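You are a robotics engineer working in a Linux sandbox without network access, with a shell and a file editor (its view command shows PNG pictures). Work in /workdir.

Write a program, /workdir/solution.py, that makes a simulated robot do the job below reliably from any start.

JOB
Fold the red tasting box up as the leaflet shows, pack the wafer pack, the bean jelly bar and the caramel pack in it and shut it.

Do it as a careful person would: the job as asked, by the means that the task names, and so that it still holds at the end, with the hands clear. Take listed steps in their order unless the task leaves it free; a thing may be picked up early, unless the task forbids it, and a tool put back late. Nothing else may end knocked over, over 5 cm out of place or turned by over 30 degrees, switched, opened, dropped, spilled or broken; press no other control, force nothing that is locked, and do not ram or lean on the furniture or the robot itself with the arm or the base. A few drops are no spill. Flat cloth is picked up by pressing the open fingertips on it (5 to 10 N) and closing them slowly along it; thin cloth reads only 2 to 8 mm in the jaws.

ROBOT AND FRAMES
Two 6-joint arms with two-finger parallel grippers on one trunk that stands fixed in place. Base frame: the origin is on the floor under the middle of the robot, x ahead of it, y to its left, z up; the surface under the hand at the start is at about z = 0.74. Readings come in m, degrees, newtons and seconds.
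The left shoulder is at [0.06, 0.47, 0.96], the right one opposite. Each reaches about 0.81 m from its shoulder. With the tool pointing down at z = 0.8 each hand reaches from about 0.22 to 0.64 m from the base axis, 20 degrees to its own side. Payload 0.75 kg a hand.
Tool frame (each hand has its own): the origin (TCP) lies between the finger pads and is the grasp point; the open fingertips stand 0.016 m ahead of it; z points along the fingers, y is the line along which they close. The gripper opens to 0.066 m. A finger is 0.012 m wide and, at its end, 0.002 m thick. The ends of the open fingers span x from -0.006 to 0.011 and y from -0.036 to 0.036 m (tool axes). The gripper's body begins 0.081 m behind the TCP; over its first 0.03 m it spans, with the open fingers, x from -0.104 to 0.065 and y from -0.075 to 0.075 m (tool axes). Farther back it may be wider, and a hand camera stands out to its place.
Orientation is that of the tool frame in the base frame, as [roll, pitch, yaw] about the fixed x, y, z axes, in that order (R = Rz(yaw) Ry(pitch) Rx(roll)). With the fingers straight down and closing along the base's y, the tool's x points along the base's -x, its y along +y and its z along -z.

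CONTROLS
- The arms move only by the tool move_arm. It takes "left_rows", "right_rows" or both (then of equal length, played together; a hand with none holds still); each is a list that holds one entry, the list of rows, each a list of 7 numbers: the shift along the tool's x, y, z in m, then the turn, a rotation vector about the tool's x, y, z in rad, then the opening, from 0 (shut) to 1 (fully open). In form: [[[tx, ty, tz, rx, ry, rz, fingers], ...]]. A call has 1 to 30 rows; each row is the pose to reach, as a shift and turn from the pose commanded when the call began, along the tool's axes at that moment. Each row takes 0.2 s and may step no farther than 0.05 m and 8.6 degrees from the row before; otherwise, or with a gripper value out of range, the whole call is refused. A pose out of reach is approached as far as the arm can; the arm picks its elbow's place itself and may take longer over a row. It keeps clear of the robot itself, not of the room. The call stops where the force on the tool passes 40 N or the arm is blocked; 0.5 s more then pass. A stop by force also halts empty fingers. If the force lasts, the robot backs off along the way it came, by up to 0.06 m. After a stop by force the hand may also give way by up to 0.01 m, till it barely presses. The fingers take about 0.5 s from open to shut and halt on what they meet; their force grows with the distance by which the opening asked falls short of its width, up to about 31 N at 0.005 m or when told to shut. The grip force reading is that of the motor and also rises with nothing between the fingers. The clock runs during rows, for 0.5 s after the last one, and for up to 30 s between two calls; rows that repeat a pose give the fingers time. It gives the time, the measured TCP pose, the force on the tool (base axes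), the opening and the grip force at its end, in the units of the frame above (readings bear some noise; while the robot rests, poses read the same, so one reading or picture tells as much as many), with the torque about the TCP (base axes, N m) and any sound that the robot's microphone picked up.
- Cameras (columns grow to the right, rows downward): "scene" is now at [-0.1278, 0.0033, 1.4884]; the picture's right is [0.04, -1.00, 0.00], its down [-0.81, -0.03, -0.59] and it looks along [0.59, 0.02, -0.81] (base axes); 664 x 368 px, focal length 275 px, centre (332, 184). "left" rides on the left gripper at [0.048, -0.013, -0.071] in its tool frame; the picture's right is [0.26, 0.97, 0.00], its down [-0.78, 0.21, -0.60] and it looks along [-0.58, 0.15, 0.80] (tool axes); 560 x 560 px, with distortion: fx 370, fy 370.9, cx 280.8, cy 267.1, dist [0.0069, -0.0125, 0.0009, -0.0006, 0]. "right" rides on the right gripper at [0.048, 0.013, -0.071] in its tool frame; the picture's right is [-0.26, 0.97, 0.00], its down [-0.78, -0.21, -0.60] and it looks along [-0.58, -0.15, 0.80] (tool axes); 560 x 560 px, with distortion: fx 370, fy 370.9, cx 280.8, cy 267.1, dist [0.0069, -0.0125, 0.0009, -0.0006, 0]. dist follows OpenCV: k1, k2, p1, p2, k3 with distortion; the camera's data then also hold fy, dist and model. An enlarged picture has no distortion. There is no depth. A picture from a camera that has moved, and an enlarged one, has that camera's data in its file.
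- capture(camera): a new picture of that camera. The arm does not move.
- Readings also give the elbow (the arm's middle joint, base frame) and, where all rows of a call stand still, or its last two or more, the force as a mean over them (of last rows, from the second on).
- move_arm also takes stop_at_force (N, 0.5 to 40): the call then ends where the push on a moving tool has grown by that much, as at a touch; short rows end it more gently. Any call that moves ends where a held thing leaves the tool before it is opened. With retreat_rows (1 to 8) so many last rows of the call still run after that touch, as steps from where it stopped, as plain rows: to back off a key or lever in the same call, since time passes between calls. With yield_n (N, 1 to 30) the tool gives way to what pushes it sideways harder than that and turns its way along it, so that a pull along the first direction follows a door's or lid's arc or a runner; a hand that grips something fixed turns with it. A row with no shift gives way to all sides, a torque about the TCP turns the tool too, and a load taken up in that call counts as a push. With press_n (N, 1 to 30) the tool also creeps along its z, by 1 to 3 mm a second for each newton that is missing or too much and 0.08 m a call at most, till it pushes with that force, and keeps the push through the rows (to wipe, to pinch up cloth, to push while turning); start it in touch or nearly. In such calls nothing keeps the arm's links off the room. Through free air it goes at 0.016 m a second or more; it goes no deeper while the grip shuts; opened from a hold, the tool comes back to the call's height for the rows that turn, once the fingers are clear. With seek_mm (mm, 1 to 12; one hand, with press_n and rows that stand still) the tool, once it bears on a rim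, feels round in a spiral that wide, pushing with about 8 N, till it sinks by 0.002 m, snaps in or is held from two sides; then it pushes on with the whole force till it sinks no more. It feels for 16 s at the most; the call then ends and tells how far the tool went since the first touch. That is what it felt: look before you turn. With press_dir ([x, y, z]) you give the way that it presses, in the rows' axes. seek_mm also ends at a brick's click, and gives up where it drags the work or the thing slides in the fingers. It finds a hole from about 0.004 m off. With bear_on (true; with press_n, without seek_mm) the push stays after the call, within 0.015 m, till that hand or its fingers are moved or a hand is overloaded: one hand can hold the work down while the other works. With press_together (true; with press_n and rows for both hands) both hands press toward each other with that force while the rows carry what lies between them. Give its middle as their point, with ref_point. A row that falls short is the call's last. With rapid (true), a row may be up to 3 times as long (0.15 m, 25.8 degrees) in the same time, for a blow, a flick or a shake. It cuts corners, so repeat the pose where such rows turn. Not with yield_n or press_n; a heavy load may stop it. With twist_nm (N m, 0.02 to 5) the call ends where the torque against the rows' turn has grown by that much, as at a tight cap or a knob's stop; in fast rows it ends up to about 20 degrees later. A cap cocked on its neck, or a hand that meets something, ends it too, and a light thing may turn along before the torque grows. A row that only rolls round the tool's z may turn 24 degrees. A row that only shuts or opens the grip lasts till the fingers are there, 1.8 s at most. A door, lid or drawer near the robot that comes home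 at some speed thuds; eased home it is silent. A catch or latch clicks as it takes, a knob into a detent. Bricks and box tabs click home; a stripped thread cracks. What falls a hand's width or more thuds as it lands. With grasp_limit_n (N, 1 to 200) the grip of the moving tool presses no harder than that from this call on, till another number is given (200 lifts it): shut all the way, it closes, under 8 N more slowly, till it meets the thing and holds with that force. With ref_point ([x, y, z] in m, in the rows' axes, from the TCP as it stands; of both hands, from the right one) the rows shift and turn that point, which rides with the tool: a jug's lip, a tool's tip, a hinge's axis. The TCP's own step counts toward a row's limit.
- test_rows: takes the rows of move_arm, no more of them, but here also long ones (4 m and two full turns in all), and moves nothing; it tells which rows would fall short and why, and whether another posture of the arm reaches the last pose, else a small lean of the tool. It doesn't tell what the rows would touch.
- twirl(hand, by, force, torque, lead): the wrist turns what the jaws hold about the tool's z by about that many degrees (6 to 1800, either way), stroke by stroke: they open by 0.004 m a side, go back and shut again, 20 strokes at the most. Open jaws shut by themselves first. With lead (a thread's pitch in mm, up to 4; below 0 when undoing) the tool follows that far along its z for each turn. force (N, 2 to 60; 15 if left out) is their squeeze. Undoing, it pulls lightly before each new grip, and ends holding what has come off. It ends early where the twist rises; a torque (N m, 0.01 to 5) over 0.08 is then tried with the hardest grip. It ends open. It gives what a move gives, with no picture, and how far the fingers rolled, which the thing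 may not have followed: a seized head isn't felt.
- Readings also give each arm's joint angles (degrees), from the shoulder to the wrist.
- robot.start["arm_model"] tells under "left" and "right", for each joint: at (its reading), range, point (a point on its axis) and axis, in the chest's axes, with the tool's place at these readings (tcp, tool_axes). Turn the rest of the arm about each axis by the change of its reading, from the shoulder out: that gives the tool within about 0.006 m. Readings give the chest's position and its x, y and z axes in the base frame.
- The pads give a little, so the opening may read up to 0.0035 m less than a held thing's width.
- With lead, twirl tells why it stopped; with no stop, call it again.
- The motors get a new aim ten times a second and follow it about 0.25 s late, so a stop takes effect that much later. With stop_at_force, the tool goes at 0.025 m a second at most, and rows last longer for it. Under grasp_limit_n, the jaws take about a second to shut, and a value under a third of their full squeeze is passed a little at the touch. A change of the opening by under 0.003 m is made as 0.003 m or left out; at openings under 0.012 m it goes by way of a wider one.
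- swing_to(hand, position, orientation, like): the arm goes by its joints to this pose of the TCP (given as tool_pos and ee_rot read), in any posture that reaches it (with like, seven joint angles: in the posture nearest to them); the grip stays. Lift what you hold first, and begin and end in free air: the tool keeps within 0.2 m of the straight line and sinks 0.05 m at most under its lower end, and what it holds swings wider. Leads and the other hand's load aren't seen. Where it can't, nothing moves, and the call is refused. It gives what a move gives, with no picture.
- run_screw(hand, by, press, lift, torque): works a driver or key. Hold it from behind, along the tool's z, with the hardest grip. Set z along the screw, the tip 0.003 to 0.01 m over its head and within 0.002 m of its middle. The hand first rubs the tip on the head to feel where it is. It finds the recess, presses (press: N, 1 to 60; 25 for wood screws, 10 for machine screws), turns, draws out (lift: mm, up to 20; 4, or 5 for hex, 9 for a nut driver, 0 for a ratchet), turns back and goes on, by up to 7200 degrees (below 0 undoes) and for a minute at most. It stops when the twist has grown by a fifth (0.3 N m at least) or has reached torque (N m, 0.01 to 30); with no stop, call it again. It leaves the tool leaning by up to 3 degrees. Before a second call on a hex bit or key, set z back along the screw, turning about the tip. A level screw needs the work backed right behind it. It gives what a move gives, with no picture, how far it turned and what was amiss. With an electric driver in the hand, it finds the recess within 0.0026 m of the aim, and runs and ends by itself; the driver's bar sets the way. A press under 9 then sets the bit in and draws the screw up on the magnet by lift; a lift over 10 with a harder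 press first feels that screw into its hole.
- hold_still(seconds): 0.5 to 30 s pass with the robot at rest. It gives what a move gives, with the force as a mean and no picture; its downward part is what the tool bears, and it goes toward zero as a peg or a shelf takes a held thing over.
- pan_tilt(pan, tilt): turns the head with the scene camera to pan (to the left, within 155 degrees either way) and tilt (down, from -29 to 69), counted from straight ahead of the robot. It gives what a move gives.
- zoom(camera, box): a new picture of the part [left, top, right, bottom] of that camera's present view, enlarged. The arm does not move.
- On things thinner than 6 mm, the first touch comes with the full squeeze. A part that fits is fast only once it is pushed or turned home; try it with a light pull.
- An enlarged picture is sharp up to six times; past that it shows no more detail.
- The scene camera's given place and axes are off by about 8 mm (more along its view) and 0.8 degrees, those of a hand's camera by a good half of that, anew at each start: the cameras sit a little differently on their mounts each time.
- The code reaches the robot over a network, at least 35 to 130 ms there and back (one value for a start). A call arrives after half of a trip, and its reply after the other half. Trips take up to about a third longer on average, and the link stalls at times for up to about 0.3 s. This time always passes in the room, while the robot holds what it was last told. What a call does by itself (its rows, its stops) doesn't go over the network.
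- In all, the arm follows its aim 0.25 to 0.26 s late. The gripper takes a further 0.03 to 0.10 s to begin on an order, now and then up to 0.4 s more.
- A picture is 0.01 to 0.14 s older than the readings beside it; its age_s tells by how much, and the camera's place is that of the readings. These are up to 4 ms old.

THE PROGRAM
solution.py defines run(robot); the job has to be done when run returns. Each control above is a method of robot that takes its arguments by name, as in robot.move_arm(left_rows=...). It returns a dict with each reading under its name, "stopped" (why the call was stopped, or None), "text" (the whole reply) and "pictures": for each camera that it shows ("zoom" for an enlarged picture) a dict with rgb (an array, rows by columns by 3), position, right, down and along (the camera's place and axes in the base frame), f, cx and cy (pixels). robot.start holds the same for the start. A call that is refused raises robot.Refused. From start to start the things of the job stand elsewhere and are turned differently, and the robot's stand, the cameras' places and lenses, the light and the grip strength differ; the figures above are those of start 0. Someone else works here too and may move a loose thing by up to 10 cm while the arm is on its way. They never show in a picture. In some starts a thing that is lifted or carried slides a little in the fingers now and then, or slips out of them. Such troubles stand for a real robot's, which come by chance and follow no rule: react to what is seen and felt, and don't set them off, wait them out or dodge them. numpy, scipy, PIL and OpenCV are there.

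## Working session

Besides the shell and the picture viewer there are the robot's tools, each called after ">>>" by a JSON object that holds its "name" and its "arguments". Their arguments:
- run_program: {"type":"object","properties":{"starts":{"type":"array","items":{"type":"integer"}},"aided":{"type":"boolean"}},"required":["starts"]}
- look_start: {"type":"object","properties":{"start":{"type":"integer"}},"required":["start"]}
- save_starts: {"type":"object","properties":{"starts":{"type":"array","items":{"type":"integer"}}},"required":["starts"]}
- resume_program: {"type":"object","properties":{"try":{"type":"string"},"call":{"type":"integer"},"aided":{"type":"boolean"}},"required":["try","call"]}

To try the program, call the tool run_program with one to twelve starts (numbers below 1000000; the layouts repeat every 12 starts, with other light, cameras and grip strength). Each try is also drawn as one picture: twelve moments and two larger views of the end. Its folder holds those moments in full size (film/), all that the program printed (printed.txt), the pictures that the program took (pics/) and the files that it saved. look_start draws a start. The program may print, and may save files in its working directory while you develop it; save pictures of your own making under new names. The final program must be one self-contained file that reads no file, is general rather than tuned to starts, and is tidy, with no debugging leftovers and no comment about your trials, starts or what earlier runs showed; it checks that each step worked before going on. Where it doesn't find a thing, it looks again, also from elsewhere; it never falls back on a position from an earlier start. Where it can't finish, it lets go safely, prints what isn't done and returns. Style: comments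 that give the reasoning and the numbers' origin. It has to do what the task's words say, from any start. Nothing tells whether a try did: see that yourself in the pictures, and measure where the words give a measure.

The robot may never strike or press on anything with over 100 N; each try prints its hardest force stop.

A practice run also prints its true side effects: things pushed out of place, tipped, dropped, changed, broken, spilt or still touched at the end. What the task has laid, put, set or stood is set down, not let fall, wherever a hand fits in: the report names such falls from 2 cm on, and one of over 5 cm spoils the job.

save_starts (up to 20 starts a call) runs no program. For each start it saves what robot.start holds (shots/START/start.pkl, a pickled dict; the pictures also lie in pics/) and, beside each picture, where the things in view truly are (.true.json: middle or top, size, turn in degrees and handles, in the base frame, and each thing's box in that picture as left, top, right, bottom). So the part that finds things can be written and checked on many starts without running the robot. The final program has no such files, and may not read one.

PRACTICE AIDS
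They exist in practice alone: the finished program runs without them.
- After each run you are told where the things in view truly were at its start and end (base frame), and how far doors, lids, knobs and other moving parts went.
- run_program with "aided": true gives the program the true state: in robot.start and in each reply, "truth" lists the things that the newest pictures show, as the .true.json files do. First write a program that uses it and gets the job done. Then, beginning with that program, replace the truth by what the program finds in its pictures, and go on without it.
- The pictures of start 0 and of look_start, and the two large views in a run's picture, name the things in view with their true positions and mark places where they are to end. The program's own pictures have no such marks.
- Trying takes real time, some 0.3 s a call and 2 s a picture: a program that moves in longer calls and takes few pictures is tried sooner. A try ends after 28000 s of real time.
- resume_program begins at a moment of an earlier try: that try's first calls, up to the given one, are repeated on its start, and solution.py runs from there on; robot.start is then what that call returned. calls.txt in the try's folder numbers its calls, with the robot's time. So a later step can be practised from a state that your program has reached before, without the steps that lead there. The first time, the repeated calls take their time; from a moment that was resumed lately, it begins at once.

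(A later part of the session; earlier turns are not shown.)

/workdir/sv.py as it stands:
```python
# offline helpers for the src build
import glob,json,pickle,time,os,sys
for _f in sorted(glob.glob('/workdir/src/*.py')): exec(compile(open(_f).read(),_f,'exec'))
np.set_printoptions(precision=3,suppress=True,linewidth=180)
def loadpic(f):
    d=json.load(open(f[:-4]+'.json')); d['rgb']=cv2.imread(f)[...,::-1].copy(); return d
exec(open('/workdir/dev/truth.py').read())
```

```bash
cd /workdir && ls && wc -l src/* && cat dry2.py
```

```text
__pycache__
cal1.py
cal2.pkl
cal2.py
cal3.py
cal4.py
dev
dry.py
dry2.py
dump.py
dv.py
ed.py
geo.py
hv.py
jall.py
jfit.py
joints.py
lag.py
lag2.py
lag3.py
lag4.py
mk
mk2
mkcal.py
mont.py
ov.py
pic.py
pics
rect.npy
rect.py
rp.py
runs
shots
solution.py
src
src.bak055
start0
sv.py
tab.py
top.py
   74 src/00_head.py
  305 src/10_arm.py
   95 src/20_box.py
  429 src/30_sight.py
  121 src/40_calib.py
  181 src/45_bench.py
  374 src/50_fold.py
   75 src/60_pack.py
   83 src/70_run.py
 1737 total
# kinematic dry run of src with clearance check: python3 dry2.py [START] [dx dy dyaw]
exec(open('/workdir/sv.py').read())
T2=0.0015; _F=FINGER; exec(open('/workdir/dev/hull.py').read().replace('FINGER','HFINGER'))
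start=int(sys.argv[1]) if len(sys.argv)>1 else 5; off=np.array([*map(float,sys.argv[2:5])] or [0,0,0])*[MM,MM,1]
THINGS=json.load(open(f'/workdir/shots/{start}/pics/000_scene.true.json'))['things']
class Mock:
    class Refused(Exception): pass
    def __init__(s):
        s.start=pickle.load(open(f'/workdir/shots/{start}/start.pkl','rb')); s.r=dict(s.start); s.cmd={}; s.q={}; s.calls=0; s.rows=0
    def put(s,h,p,R,g=None,jump=True):
        q=inverse(h,p,R); assert q is not None,(h,p)
        if jump and np.abs(q-s.q[h]).max()>0.4: BAD.setdefault('JUMP '+h,(np.degrees(s.q[h]).round(),np.degrees(q).round()))
        s.cmd[h]=(p,R); s.q[h]=q; Q.setdefault(h,[]).append(np.degrees(q)); p,R=forward(h,q+sag(h,q))[:2]
        s.r[h+'_tool_pos']=list(p); s.r[h+'_ee_rot']=list(Rotation.from_matrix(R).as_euler('xyz',degrees=True))
        if g is not None: s.r[h+'_grip_width']=max(g*0.066,HELD[0]); s.r[h+'_gripper_force']=7
    def out(s): s.calls+=1; s.r['stopped']=None; s.r['text']=''; s.r['heard']='click'; return dict(s.r)
    def swing_to(s,hand,position,orientation,like):
        s.put(hand,np.array(position),Rotation.from_euler('xyz',orientation,degrees=True).as_matrix(),jump=False); return s.out()
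    def move_arm(s,**k):
        for h in HANDS:
            if h+'_rows' in k:
                p0,R0=s.cmd[h]; last=np.zeros(3); lr=np.eye(3); assert len(k[h+'_rows'][0])<=30; s.rows+=len(k[h+'_rows'][0])
                for r in k[h+'_rows'][0]:
                    r=np.array(r); M=rotation(r[3:6])
                    assert np.linalg.norm(r[:3]-last)<=0.05,'step'; assert np.degrees(np.linalg.norm(rotation_vector(lr.T@M)))<=8.6,'turn'
                    last,lr=r[:3],M; s.put(h,p0+R0@r[:3],R0@M,r[6])
        return s.out()
    def __getattr__(s,n): return lambda **k: s.out()
BAD={}; Q={}; HELD=[0.002]; DONE=set()
class FakeEye:
    box_view=pack_view=None
    def measure(s,guesses,creases):
        g=guesses[0]
        for pl in(NEAR_SIDE_PLACE,FAR_SIDE_PLACE,WORK_PLACE):
            if np.allclose(g.place,pl): return Box(*(g.place+off),g.angles)
        return g
    def has_moved(s,*a): return False
    def find_pack(s,name,*a):
        t=[t for t in THINGS if t['name']==name][0]; DONE.add(name); HELD[0]=PACKS[name][0][1]*MM
        return Pack(np.array([*t['centre'][:2],TABLE]),t['yaw'],np.array(PACKS[name][0])*MM)
def is_packed(b,name): return name in DONE
def set_up(rig):
    global B
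    for h in HANDS: rig.park(h)
    B=Bench(rig,FakeEye(),true_box(THINGS)); return B
_aim=Arm.aim
def aim(a,pose):
    q=_aim(a,pose); R=forward(a.hand,a.q)[1]; lean=np.degrees(np.linalg.norm(rotation_vector(R.T@pose.R)))
    if lean>0.7: BAD['lean '+a.hand[0]]=max(BAD.get('lean '+a.hand[0],0),round(lean))
    if 'B' in globals() and a.hand==LAST[0]:
        A={h:hand_parts(*forward(h,x.q)[:2],max(x.goal.gap,0.004)) for h,x in B.rig.arms.items()}
        v={'hands':hands_gap(*A.values())}
        for h in HANDS:
            if B.rig.is_parked(h): continue
            v['table '+h[0]],v['plate '+h[0]]=room_gap(A[h])
            F={k:f for k,f in B.box.frames().items() if f[0][2,2]<0.97 and abs(B.box.angles.get(k,0)-B.expected.angles.get(k,0))<5}
            if STEP[0] not in('fold_lid_parts','shut','raise_back'):
                for (part,n),g in card_gaps(A[h],F).items(): v[f'{h[0]}.{part[:1] if part[0]=="f" else part}:{SHORT[n]}']=min(g+0.003,v.get(f'{h[0]}.{part[:1]}:{SHORT[n]}',1))
        for kk,x in v.items():
            if x<(0.015 if kk=='hands' else 0.006): BAD[kk]=min(BAD.get(kk,99),round(x*1000))
    return q
Rig.pose=lambda r,h: r.goal(h).moved(-0.003*Z)
LAST=[None]; SAID=set(); STEP=['']
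Arm.aim=aim
_plan=Rig.plan
def plan(r,paths,*a):
    LAST[0]=list(paths)[-1]; c=_plan(r,paths,*a)
    for row in c:
        P={h:x.command for h,x in r.arms.items()}; P.update(zip(paths,row)); A={h:hand_parts(p.p,p.R,p.gap) for h,p in P.items()}
        for kk,x,lim in [('CMD',hands_gap(*A.values()),0.008)]+[('CMDplate',room_gap(A[h])[1],0.02) for h in paths]:
            if x<lim: BAD[kk]=min(BAD.get(kk,99),round(x*1000))
    return c
Rig.plan=plan
_att=Bench.attempt
def att(b,step,*a):
    BAD.clear(); Q.clear(); HELD[0]=0.002; STEP[0]=step.__name__; _att(b,step,*a)
    lim=' '.join(f'{h[0]}J{j+1}={x:.0f}' for h in Q for j in range(6) for x in(np.min(Q[h],0)[j],np.max(Q[h],0)[j]) if min(x-np.degrees(JOINT_LOW[j]),np.degrees(JOINT_HIGH[j])-x)<(12 if j>2 else -1))
    line=' '.join(map(str,(step.__name__,*a,{k:v for k,v in BAD.items() if '.f:' not in k or v<-4},lim)))
    if line not in SAID and not line.endswith('{} '): SAID.add(line); print(line[:200])
Bench.attempt=att
m=Mock(); run(m); print('calls',m.calls,'rows',m.rows)
```

```bash
cd /workdir && cat src/00_head* src/10_arm* src/20_box*
```

```text
"""Fold the red tasting box from its flat blank, pack three sweets in it and shut it.

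The hands lie up to 25 mm from their readings, so they are first calibrated on the
blank itself, whose outline is known. After that every step is the same loop: park
the hands, measure the box's place and creases in the scene camera, act, measure
again, and repeat the step if it has not taken.

Lengths are in metres in the base frame and in millimetres in the box's frame.
Angles are in degrees, joint angles in radians, forces in newtons.
"""
import copy
import re
from dataclasses import dataclass, field, replace

import cv2
import numpy as np
from scipy import ndimage
from scipy.optimize import least_squares
from scipy.spatial.transform import Rotation

X, Y, Z = np.eye(3)
MM = 0.001
TABLE = 0.740
HANDS = ("left", "right")


class Hitch(Exception):
    """A step cannot go on: the hands withdraw, and it is tried again after a new look."""


class GiveUp(Exception):
    """The job cannot be finished."""


# ---------------------------------------------------------------- geometry

def unit(v):
    return np.asarray(v, float) / np.linalg.norm(v)


def rotation(vector):
    return cv2.Rodrigues(np.asarray(vector, float))[0]


def rotation_vector(R):
    return Rotation.from_matrix(R).as_rotvec()


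def turned(axis, degrees):
    return rotation(np.asarray(axis) * np.radians(degrees))


def toward(a, b, degrees):
    """The direction a, swung by that angle toward the direction b at right angles to it."""
    return a * np.cos(np.radians(degrees)) + b * np.sin(np.radians(degrees))


def tool(z, y):
    """The tool's orientation with the fingers along z, closing as nearly as may be along y."""
    z = unit(z)
    y = unit(y - z * (y @ z))
    return np.column_stack([np.cross(y, z), y, z])


def between(start, end, share):
    return {crease: start[crease] + share * (end[crease] - start[crease]) for crease in end}


def steps(start, end, by):
    """Crease angles on the way from start to end, at most `by` degrees apart."""
    n = 1 + int(max(abs(end[crease] - start[crease]) for crease in end) / by)
    return [between(start, end, i / n) for i in range(1, n + 1)]


# ---------------------------------------------------------------- arms

# Link lengths, joint ranges and signs are those of robot.start["arm_model"].
SHOULDER = {"left": np.array([0.06, 0.47, 0.96]), "right": np.array([0.06, -0.47, 0.96])}
JOINT_SIGN = {"left": np.array([-1, 1, 1, -1, 1, -1]), "right": np.ones(6)}
UPPER_ARM, ELBOW_OFFSET, FOREARM, WRIST_TO_TCP = 0.30594, np.radians(11.31), 0.300, 0.1997
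# Poses keep 3 degrees inside the ranges (and the elbow bent), which leaves room to push.
JOINT_LOW = np.radians([-172, -101, 24, -172, 0, -172])
JOINT_HIGH = np.radians([172, 67, 175, 172, 123, 172])
JOINT_SPARE = np.radians(2.8)
WRIST_TO_TOOL = np.array([[0, 0, 1.0], [0, 1, 0], [-1, 0, 0]])
TIP = 0.016         # the fingertips stand this far ahead of the TCP
FULL_GAP = 0.066
# The joints are springs with dry friction. Both are measured from how far the readings
# trail the commands; the commands are advanced by as much, and by the wanted load.
JOINT_FRICTION = np.radians([0.22, 0.16, 0.43, 0.15, 0.16, 0.25])
FRICTION_PER_SAG = np.array([0, 0.52, 0, 0, 0, 0])          # the shoulder's grows with its load
JOINT_STIFFNESS = np.array([78, 215, 205, 50, 75, 13.0])    # N m per radian
# Here the hands are out of the scene camera's view and above a raised lid.
PARKING = {"left": np.array([0.30, 0.47, 1.0]), "right": np.array([0.30, -0.45, 1.0])}


def forward(hand, q):
    """The TCP, the tool's axes, and a point and the direction of each joint's axis."""
    shoulder = SHOULDER[hand]
    waist = rotation(Z * q[0])
    elbow = shoulder + UPPER_ARM * waist @ rotation(Y * (q[1] + ELBOW_OFFSET)) @ Z
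    forearm = waist @ rotation(Y * (q[1] + q[2] - np.pi / 2))
    wrist = elbow + FOREARM * forearm[:, 0]
    rolled = forearm @ rotation(X * q[3])
    flange = rolled @ rotation(Y * q[4]) @ rotation(X * q[5])
    points = np.array([shoulder, shoulder, elbow, wrist, wrist, wrist])
    axes = np.array([Z, waist[:, 1], waist[:, 1], forearm[:, 0], rolled[:, 1], flange[:, 0]])
    return wrist + WRIST_TO_TCP * flange[:, 0], flange @ WRIST_TO_TOOL, points, axes


def inverse(hand, p, R):
    """The joint angles for a pose, elbow up; None if the arm is too short."""
    wrist = p - WRIST_TO_TCP * R[:, 2] - SHOULDER[hand]
    radius, distance = np.hypot(*wrist[:2]), np.linalg.norm(wrist)
    cosine = (UPPER_ARM ** 2 + distance ** 2 - FOREARM ** 2) / (2 * UPPER_ARM * distance)
    if abs(cosine) > 1:
        return None
    waist = np.arctan2(wrist[1], wrist[0])
    upper = np.arctan2(radius, wrist[2]) - np.arccos(cosine)
    pitch = np.arctan2(UPPER_ARM * np.cos(upper) - wrist[2], radius - UPPER_ARM * np.sin(upper))
    M = (rotation(Z * waist) @ rotation(Y * pitch)).T @ R @ WRIST_TO_TOOL.T
    shoulder = upper - ELBOW_OFFSET
    return np.array([waist, shoulder, pitch - shoulder + np.pi / 2, np.arctan2(M[1, 0], -M[2, 0]),
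                     np.arccos(np.clip(M[0, 0], -1, 1)), np.arctan2(M[0, 1], M[0, 2])])


def sag(hand, q):
    """How far each joint sinks under the arm's own weight (factors fitted to the readings)."""
    _, R, points, axes = forward(hand, q)
    gripper = 0.55 * R[:, 2] - 0.12 * R[:, 0]
    levers = [0 * Z, 2.55 * (points[3] - points[1]) + 0.15 * gripper,
              1.5 * (points[3] - points[2]) + 0.15 * gripper, 1.1 * gripper, 0.9 * gripper, 0.1 * R[:, 0]]
    return np.radians(np.sum(axes * np.cross(levers, -Z), axis=1))


def true_pose(hand, q, errors):
    """The tool's pose at these readings, given joint offsets and the shift and turn of the base."""
    p, R = forward(hand, q + errors[:6])[:2]
    base = rotation(errors[9:12])
    return SHOULDER[hand] + base @ (p - SHOULDER[hand]) + errors[6:9], base @ R


@dataclass
class Pose:
    """A hand's true pose and opening, and the force that it is to exert.

    The force acts at the tip of the finger on the tool's +y or -y side, or midway (side 0).
    """
    p: np.ndarray
    R: np.ndarray
    gap: float
    side: float = 0
    force: np.ndarray = field(default_factory=lambda: np.zeros(3))

    @classmethod
    def with_tip(cls, tip, R, gap, side=0):
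        return cls(tip - TIP * R[:, 2] - side * gap / 2 * R[:, 1], R, gap, side)

    def tip(self, side=0):
        return self.p + TIP * self.R[:, 2] + side * self.gap / 2 * self.R[:, 1]

    def moved(self, shift):
        return replace(self, p=self.p + shift)

    def backed(self, distance):
        return self.moved(-distance * self.R[:, 2])

    def opened(self, gap):
        return replace(self, gap=gap)

    def pushing(self, force):
        return replace(self, force=force * np.ones(3))

    def rows_to(self, end, step, turn):
        """The number of rows to `end`, of at most `step` metres and `turn` degrees each."""
        angle = np.degrees(np.linalg.norm(rotation_vector(self.R.T @ end.R)))
        return 1 + int(max(np.linalg.norm(end.p - self.p) / step, angle / turn))

    def blend(self, end, share):
        def mix(a, b):
            return a + (b - a) * share
        R = self.R @ rotation(share * rotation_vector(self.R.T @ end.R))
        return Pose(mix(self.p, end.p), R, mix(self.gap, end.gap), mix(self.side, end.side),
                    mix(self.force, end.force))


def in_rows(starts, stations, step, turn):
    """Even rows of poses, one for each hand, that lead through all the stations."""
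    rows = []
    for ends in stations:
        n = max(a.rows_to(b, step, turn) for a, b in zip(starts, ends))
        rows += [[a.blend(b, i / n) for a, b in zip(starts, ends)] for i in range(1, n + 1)]
        starts = ends
    return rows


class Arm:
    """Turns true poses into the commands that take one soft arm there."""

    def __init__(self, hand):
        self.hand = hand
        self.errors = np.zeros(12)

    def restart(self, read, gap):
        """Take the pose that is read as the one commanded, as the robot does after a stop."""
        self.command = Pose(*read, gap)
        self.q = inverse(self.hand, *read)
        self.goal = Pose(*true_pose(self.hand, self.q, self.errors), gap)
        self.friction, self.load, self.trim = np.zeros((3, 6))

    def joints_for(self, pose):
        """Readings for this pose. Just out of reach, the hand leans back about its fingertips."""
        shoulder, base = SHOULDER[self.hand], rotation(self.errors[9:12])
        tip = shoulder + base.T @ (pose.tip() - self.errors[6:9] - shoulder)
        axis = unit(np.cross(pose.R[:, 2], tip - shoulder))
        for lean in np.arange(0, 30, 0.5):
            R = base.T @ turned(axis, lean) @ pose.R
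            q = inverse(self.hand, tip - TIP * R[:, 2], R)
            if q is not None:
                q = q - self.errors[:6]
                # At the end of its range the hand's roll may fall a few degrees short.
                q[5] = np.clip(q[5], JOINT_LOW[5], JOINT_HIGH[5])
                if np.all(q >= JOINT_LOW) and np.all(q <= JOINT_HIGH):
                    return q
        raise Hitch(f"the {self.hand} hand cannot reach {np.round(pose.p, 2)}")

    def aim(self, pose):
        """The joint command for the next pose on the way."""
        q = self.joints_for(pose)
        p, R, points, axes = forward(self.hand, q)
        tip = p + TIP * R[:, 2] + pose.side * pose.gap / 2 * R[:, 1]
        load = np.cross(axes, tip - points) @ pose.force / JOINT_STIFFNESS
        # Friction opposes a joint's motion; in a joint that stands still, a change of its load.
        sinking = sag(self.hand, q)
        most = JOINT_FRICTION + FRICTION_PER_SAG * np.abs(sinking)
        for change in (2 * (load - self.load), 4 * (q - self.q)):
            self.friction = np.clip(self.friction + change, -most, most)
        self.q, self.load, self.goal = q, load, pose
        command = q - sinking + self.friction + self.trim + load
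        return np.clip(command, JOINT_LOW - JOINT_SPARE, JOINT_HIGH + JOINT_SPARE)


class Rig:
    """Both arms, moved in true poses."""

    def __init__(self, robot):
        self.robot = robot
        self.reply = robot.start
        self.clicks = 0
        self.arms = {hand: Arm(hand) for hand in HANDS}
        self.restart()

    def restart(self, hands=HANDS):
        for hand in hands:
            self.arms[hand].restart(self.read(hand), self.width(hand))

    def call(self, control, **arguments):
        try:
            reply = getattr(self.robot, control)(**arguments)
        except self.robot.Refused as refusal:
            raise Hitch(f"{control} was refused: {refusal}") from None
        if "left_tool_pos" in reply:
            self.reply = reply
        self.clicks += str(reply.get("heard")).count("click")
        return reply

    def read(self, hand):
        angles = self.reply[hand + "_ee_rot"]
        return (np.array(self.reply[hand + "_tool_pos"]),
                Rotation.from_euler("xyz", angles, degrees=True).as_matrix())

    def joints(self, hand):
        return inverse(hand, *self.read(hand))

    def width(self, hand):
        return self.reply[hand + "_grip_width"]

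    def grip_force(self, hand):
        return self.reply[hand + "_gripper_force"]

    def pose(self, hand):
        """Where the hand has truly got to."""
        return Pose(*true_pose(hand, self.joints(hand), self.arms[hand].errors), self.width(hand))

    def goal(self, hand):
        return self.arms[hand].goal

    def wait(self, seconds):
        self.call("hold_still", seconds=seconds)

    def swing(self, hand, pose):
        """Go to a pose in free air by the joints; the opening stays."""
        arm = self.arms[hand]
        arm.trim = np.zeros(6)
        try:
            q = arm.aim(pose.opened(arm.goal.gap))
            arm.command = Pose(*forward(hand, q)[:2], arm.goal.gap)
            angles = Rotation.from_matrix(arm.command.R).as_euler("xyz", degrees=True)
            # The readings list seven joints, of which the third is fixed.
            like = np.insert(np.degrees(q * JOINT_SIGN[hand]), 2, 0)
            reply = self.call("swing_to", hand=hand, position=arm.command.p.tolist(),
                              orientation=angles.tolist(), like=like.tolist())
            if reply["stopped"]:
                raise Hitch(reply["stopped"])
        except Hitch:
            self.restart([hand])
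            raise

    def move(self, left=None, right=None, step=0.025, turn=6.0, **options):
        """Take one or both hands through lists of poses (of equal length), in straight lines."""
        paths = {hand: path for hand, path in zip(HANDS, (left, right)) if path}
        saved = copy.deepcopy(self.arms)
        try:
            commands = self.plan(paths, step, turn)
        except Hitch:
            self.arms = saved
            raise
        while commands:
            # A row may step by 0.05 m and 8.6 degrees, with the advance for the load.
            commands = in_rows([self.arms[hand].command for hand in paths], commands, 0.048, 8.4)
            commands = commands[self.send(list(paths), commands[:30], options):]

    def plan(self, paths, step, turn):
        arms = [self.arms[hand] for hand in paths]
        return [[Pose(*forward(arm.hand, arm.aim(pose))[:2], pose.gap) for arm, pose in zip(arms, poses)]
                for poses in in_rows([arm.goal for arm in arms], zip(*paths.values()), step, turn)]

    def send(self, hands, commands, options):
        """Play rows of commands; return how many of them are done."""
        rows, starts = {}, [self.arms[hand].command for hand in hands]
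        for hand, start, column in zip(hands, starts, zip(*commands)):
            rows[hand + "_rows"] = [[[*(start.R.T @ (c.p - start.p)).tolist(),
                                      *rotation_vector(start.R.T @ c.R).tolist(),
                                      float(np.clip(c.gap / FULL_GAP, 0, 1))] for c in column]]
            self.arms[hand].command = column[-1]
        reply = self.call("move_arm", **rows, **options)
        lost = re.search(r"row (\d+) \((\w+) hand\): the held thing left", reply["stopped"] or "")
        if lost and self.goal(lost[2]).gap > 0:
            # An open finger's load has ended, which the robot took for a lost grip.
            for hand in hands:
                self.arms[hand].command = Pose(*self.read(hand), self.width(hand))
            return int(lost[1]) - 1
        if reply["stopped"]:
            self.restart(hands)
            raise Hitch(reply["stopped"])
        short = re.search(r"row (\d+): ([^;)]*)", " ".join(reply[key] for key in reply if "out of reach" in key))
        if short:
            # The call has ended between that row and the one before.
            self.restart(hands)
            for hand, before, after in zip(hands, *[starts, *commands][int(short[1]) - 1:][:2]):
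                self.arms[hand].command = before.blend(after, 0.5)
            raise Hitch(short[2])
        return len(commands)

    def move_hand(self, hand, *path, **options):
        self.move(**{hand: path}, **options)

    def settle(self, hand):
        """Add what an unloaded arm still lacks of its goal to the commands that follow."""
        arm = self.arms[hand]
        arm.trim = np.clip(arm.trim + arm.q - self.joints(hand), -0.03, 0.03)

    def overhead(self, hand, pose, height):
        """A pose at that height above the given one, drawn toward the shoulder to be in reach."""
        inward = unit((SHOULDER[hand] - pose.p) * [1, 1, 0])
        return pose.moved(0.03 * inward + max(0, height - pose.p[2]) * Z).pushing(0)

    def is_parked(self, hand):
        return np.linalg.norm(self.goal(hand).p - PARKING[hand]) < 0.01

    def park(self, hand, height=0.89):
        """Rise above the box, then swing to the parking place."""
        pose = self.goal(hand)
        if not self.is_parked(hand):
            if pose.p[2] < height - 0.005:
                self.move_hand(hand, self.overhead(hand, pose, height), step=0.03)
            self.swing(hand, Pose(PARKING[hand], tool(-Z, Y), pose.gap))


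# ---------------------------------------------------------------- the box

# The blank's cutting pattern, measured on rectified pictures. Its frame has the origin in
# the middle of the floor, v toward the lid and u across; "near" is the side at -u.
def symmetric(half):
    return half + mirrored(half)


def mirrored(outline):
    return [(-u, v) for u, v in outline[::-1]]


HALF_CARD = 1.5     # the card is 3 mm thick
SIDE = [(91.5, -78.2), (140.8, -78.2), (140.8, 78.2), (91.5, 78.2)]
BACK_EAR = [(95, 78.2), (138.8, 78.2), (138.8, 113.3), (129, 133.3), (95, 133.3)]
FRONT_EAR = [(95, -78.2), (95, -137.8), (129, -137.8), (138.8, -118.5), (138.8, -78.2)]
WING = [(87.1, 136.7), (94.6, 138), (103.5, 143.3), (111.6, 152.7), (120.5, 166.7), (128, 181),
        (128, 260.3), (87.1, 276.3)]
INNER_WALL = [(32.5, -183.8), (34.5, -186.6), (66.5, -186.6), (68.5, -183.8), (86.5, -183.8), (89, -137.5)]
SLOT = [(32, -77.7), (69, -77.7), (69, -72.7), (32, -72.7)]
# name: the panel that it hangs on, a point on the crease, the axis it folds about, its outline
PANELS = {
    "floor": (None, None, None, symmetric([(91.5, -81.5), (91.5, 81.5)])),
    "near side": ("floor", (-91.5, 0), Y, mirrored(SIDE)),
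    "far side": ("floor", (91.5, 0), -Y, SIDE),
    "near back ear": ("near side", (0, 78.2), X, mirrored(BACK_EAR)),
    "far back ear": ("far side", (0, 78.2), X, BACK_EAR),
    "near front ear": ("near side", (0, -78.2), -X, mirrored(FRONT_EAR)),
    "far front ear": ("far side", (0, -78.2), -X, FRONT_EAR),
    "front": ("floor", (0, -81.5), -X, symmetric([(93, -130.6), (93, -81.5)])),
    "rim": ("front", (0, -130.6), -X, symmetric([(89.3, -137.5), (89.3, -130.6)])),
    "inner": ("rim", (0, -137.5), -X, symmetric(INNER_WALL)),
    "back": ("floor", (0, 81.5), X, symmetric([(92, 81.5), (92, 130.6)])),
    "lid": ("back", (0, 130.6), X, symmetric([(87.4, 130.6), (87.4, 283.6)])),
    "near wing": ("lid", (-87.1, 0), Y, mirrored(WING)),
    "far wing": ("lid", (87.1, 0), -Y, WING),
    "flap": ("lid", (0, 283.6), X, symmetric([(82.3, 283.6), (70.6, 324)])),
}
CREASES = list(PANELS)[1:]
# The angles that the front wall, once its tabs are home, holds these creases at.
LOCKED_TRAY = {"near side": 89.5, "far side": 89.5, "near front ear": 89.5, "far front ear": 89.5,
               "front": 89.5, "rim": 80.5, "inner": 98.5}


def at_rest(bent_to):
    """The angle that a crease springs back to: it yields at 12 degrees and, held for some
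    seconds, keeps 63 % of the rest. An upright wall has to be bent to about 145 degrees."""
    return max(0.0, 0.63 * (bent_to - 12))


class Box:
    """The floor's pose and the angle of each crease (0 is flat)."""

    def __init__(self, x, y, yaw, angles=None):
        self.p = np.array([x, y, TABLE + HALF_CARD * MM])
        self.R = turned(Z, yaw)
        self.angles = dict(angles or dict.fromkeys(CREASES, 0.0))

    @property
    def place(self):
        return np.array([*self.p[:2], np.degrees(np.arctan2(self.R[1, 0], self.R[0, 0]))])

    def __getitem__(self, crease):
        return self.angles[crease]

    def folded(self, angles):
        other = copy.copy(self)
        other.angles = {**self.angles, **angles}
        return other

    def tilted(self, degrees):
        """The box tipped up about the foot of its front wall."""
        other, foot, turn = self.folded({}), self.at(0, -82, -HALF_CARD), turned(self.R[:, 0], degrees)
        other.R, other.p = turn @ self.R, foot + turn @ (self.p - foot)
        return other

    def frames(self):
        """For each panel, the turn and shift that take its place in the pattern to the room."""
        frames = {"floor": (self.R, self.p)}
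        for name in CREASES:
            parent, point, axis, _ = PANELS[name]
            R, p = frames[parent]
            fold, pivot = turned(axis, self.angles[name]), np.array([*point, 0]) * MM
            frames[name] = (R @ fold, p + R @ (pivot - fold @ pivot))
        return frames

    def at(self, u, v, height=0.0, panel="floor"):
        R, p = self.frames()[panel]
        return p + R @ np.array([u, v, height]) * MM

    def distance_to(self, other):
        """How far the front or the end of the lid is from its place in the other box."""
        return max(np.linalg.norm(self.at(0, v) - other.at(0, v)) for v in (-100, 250))
```

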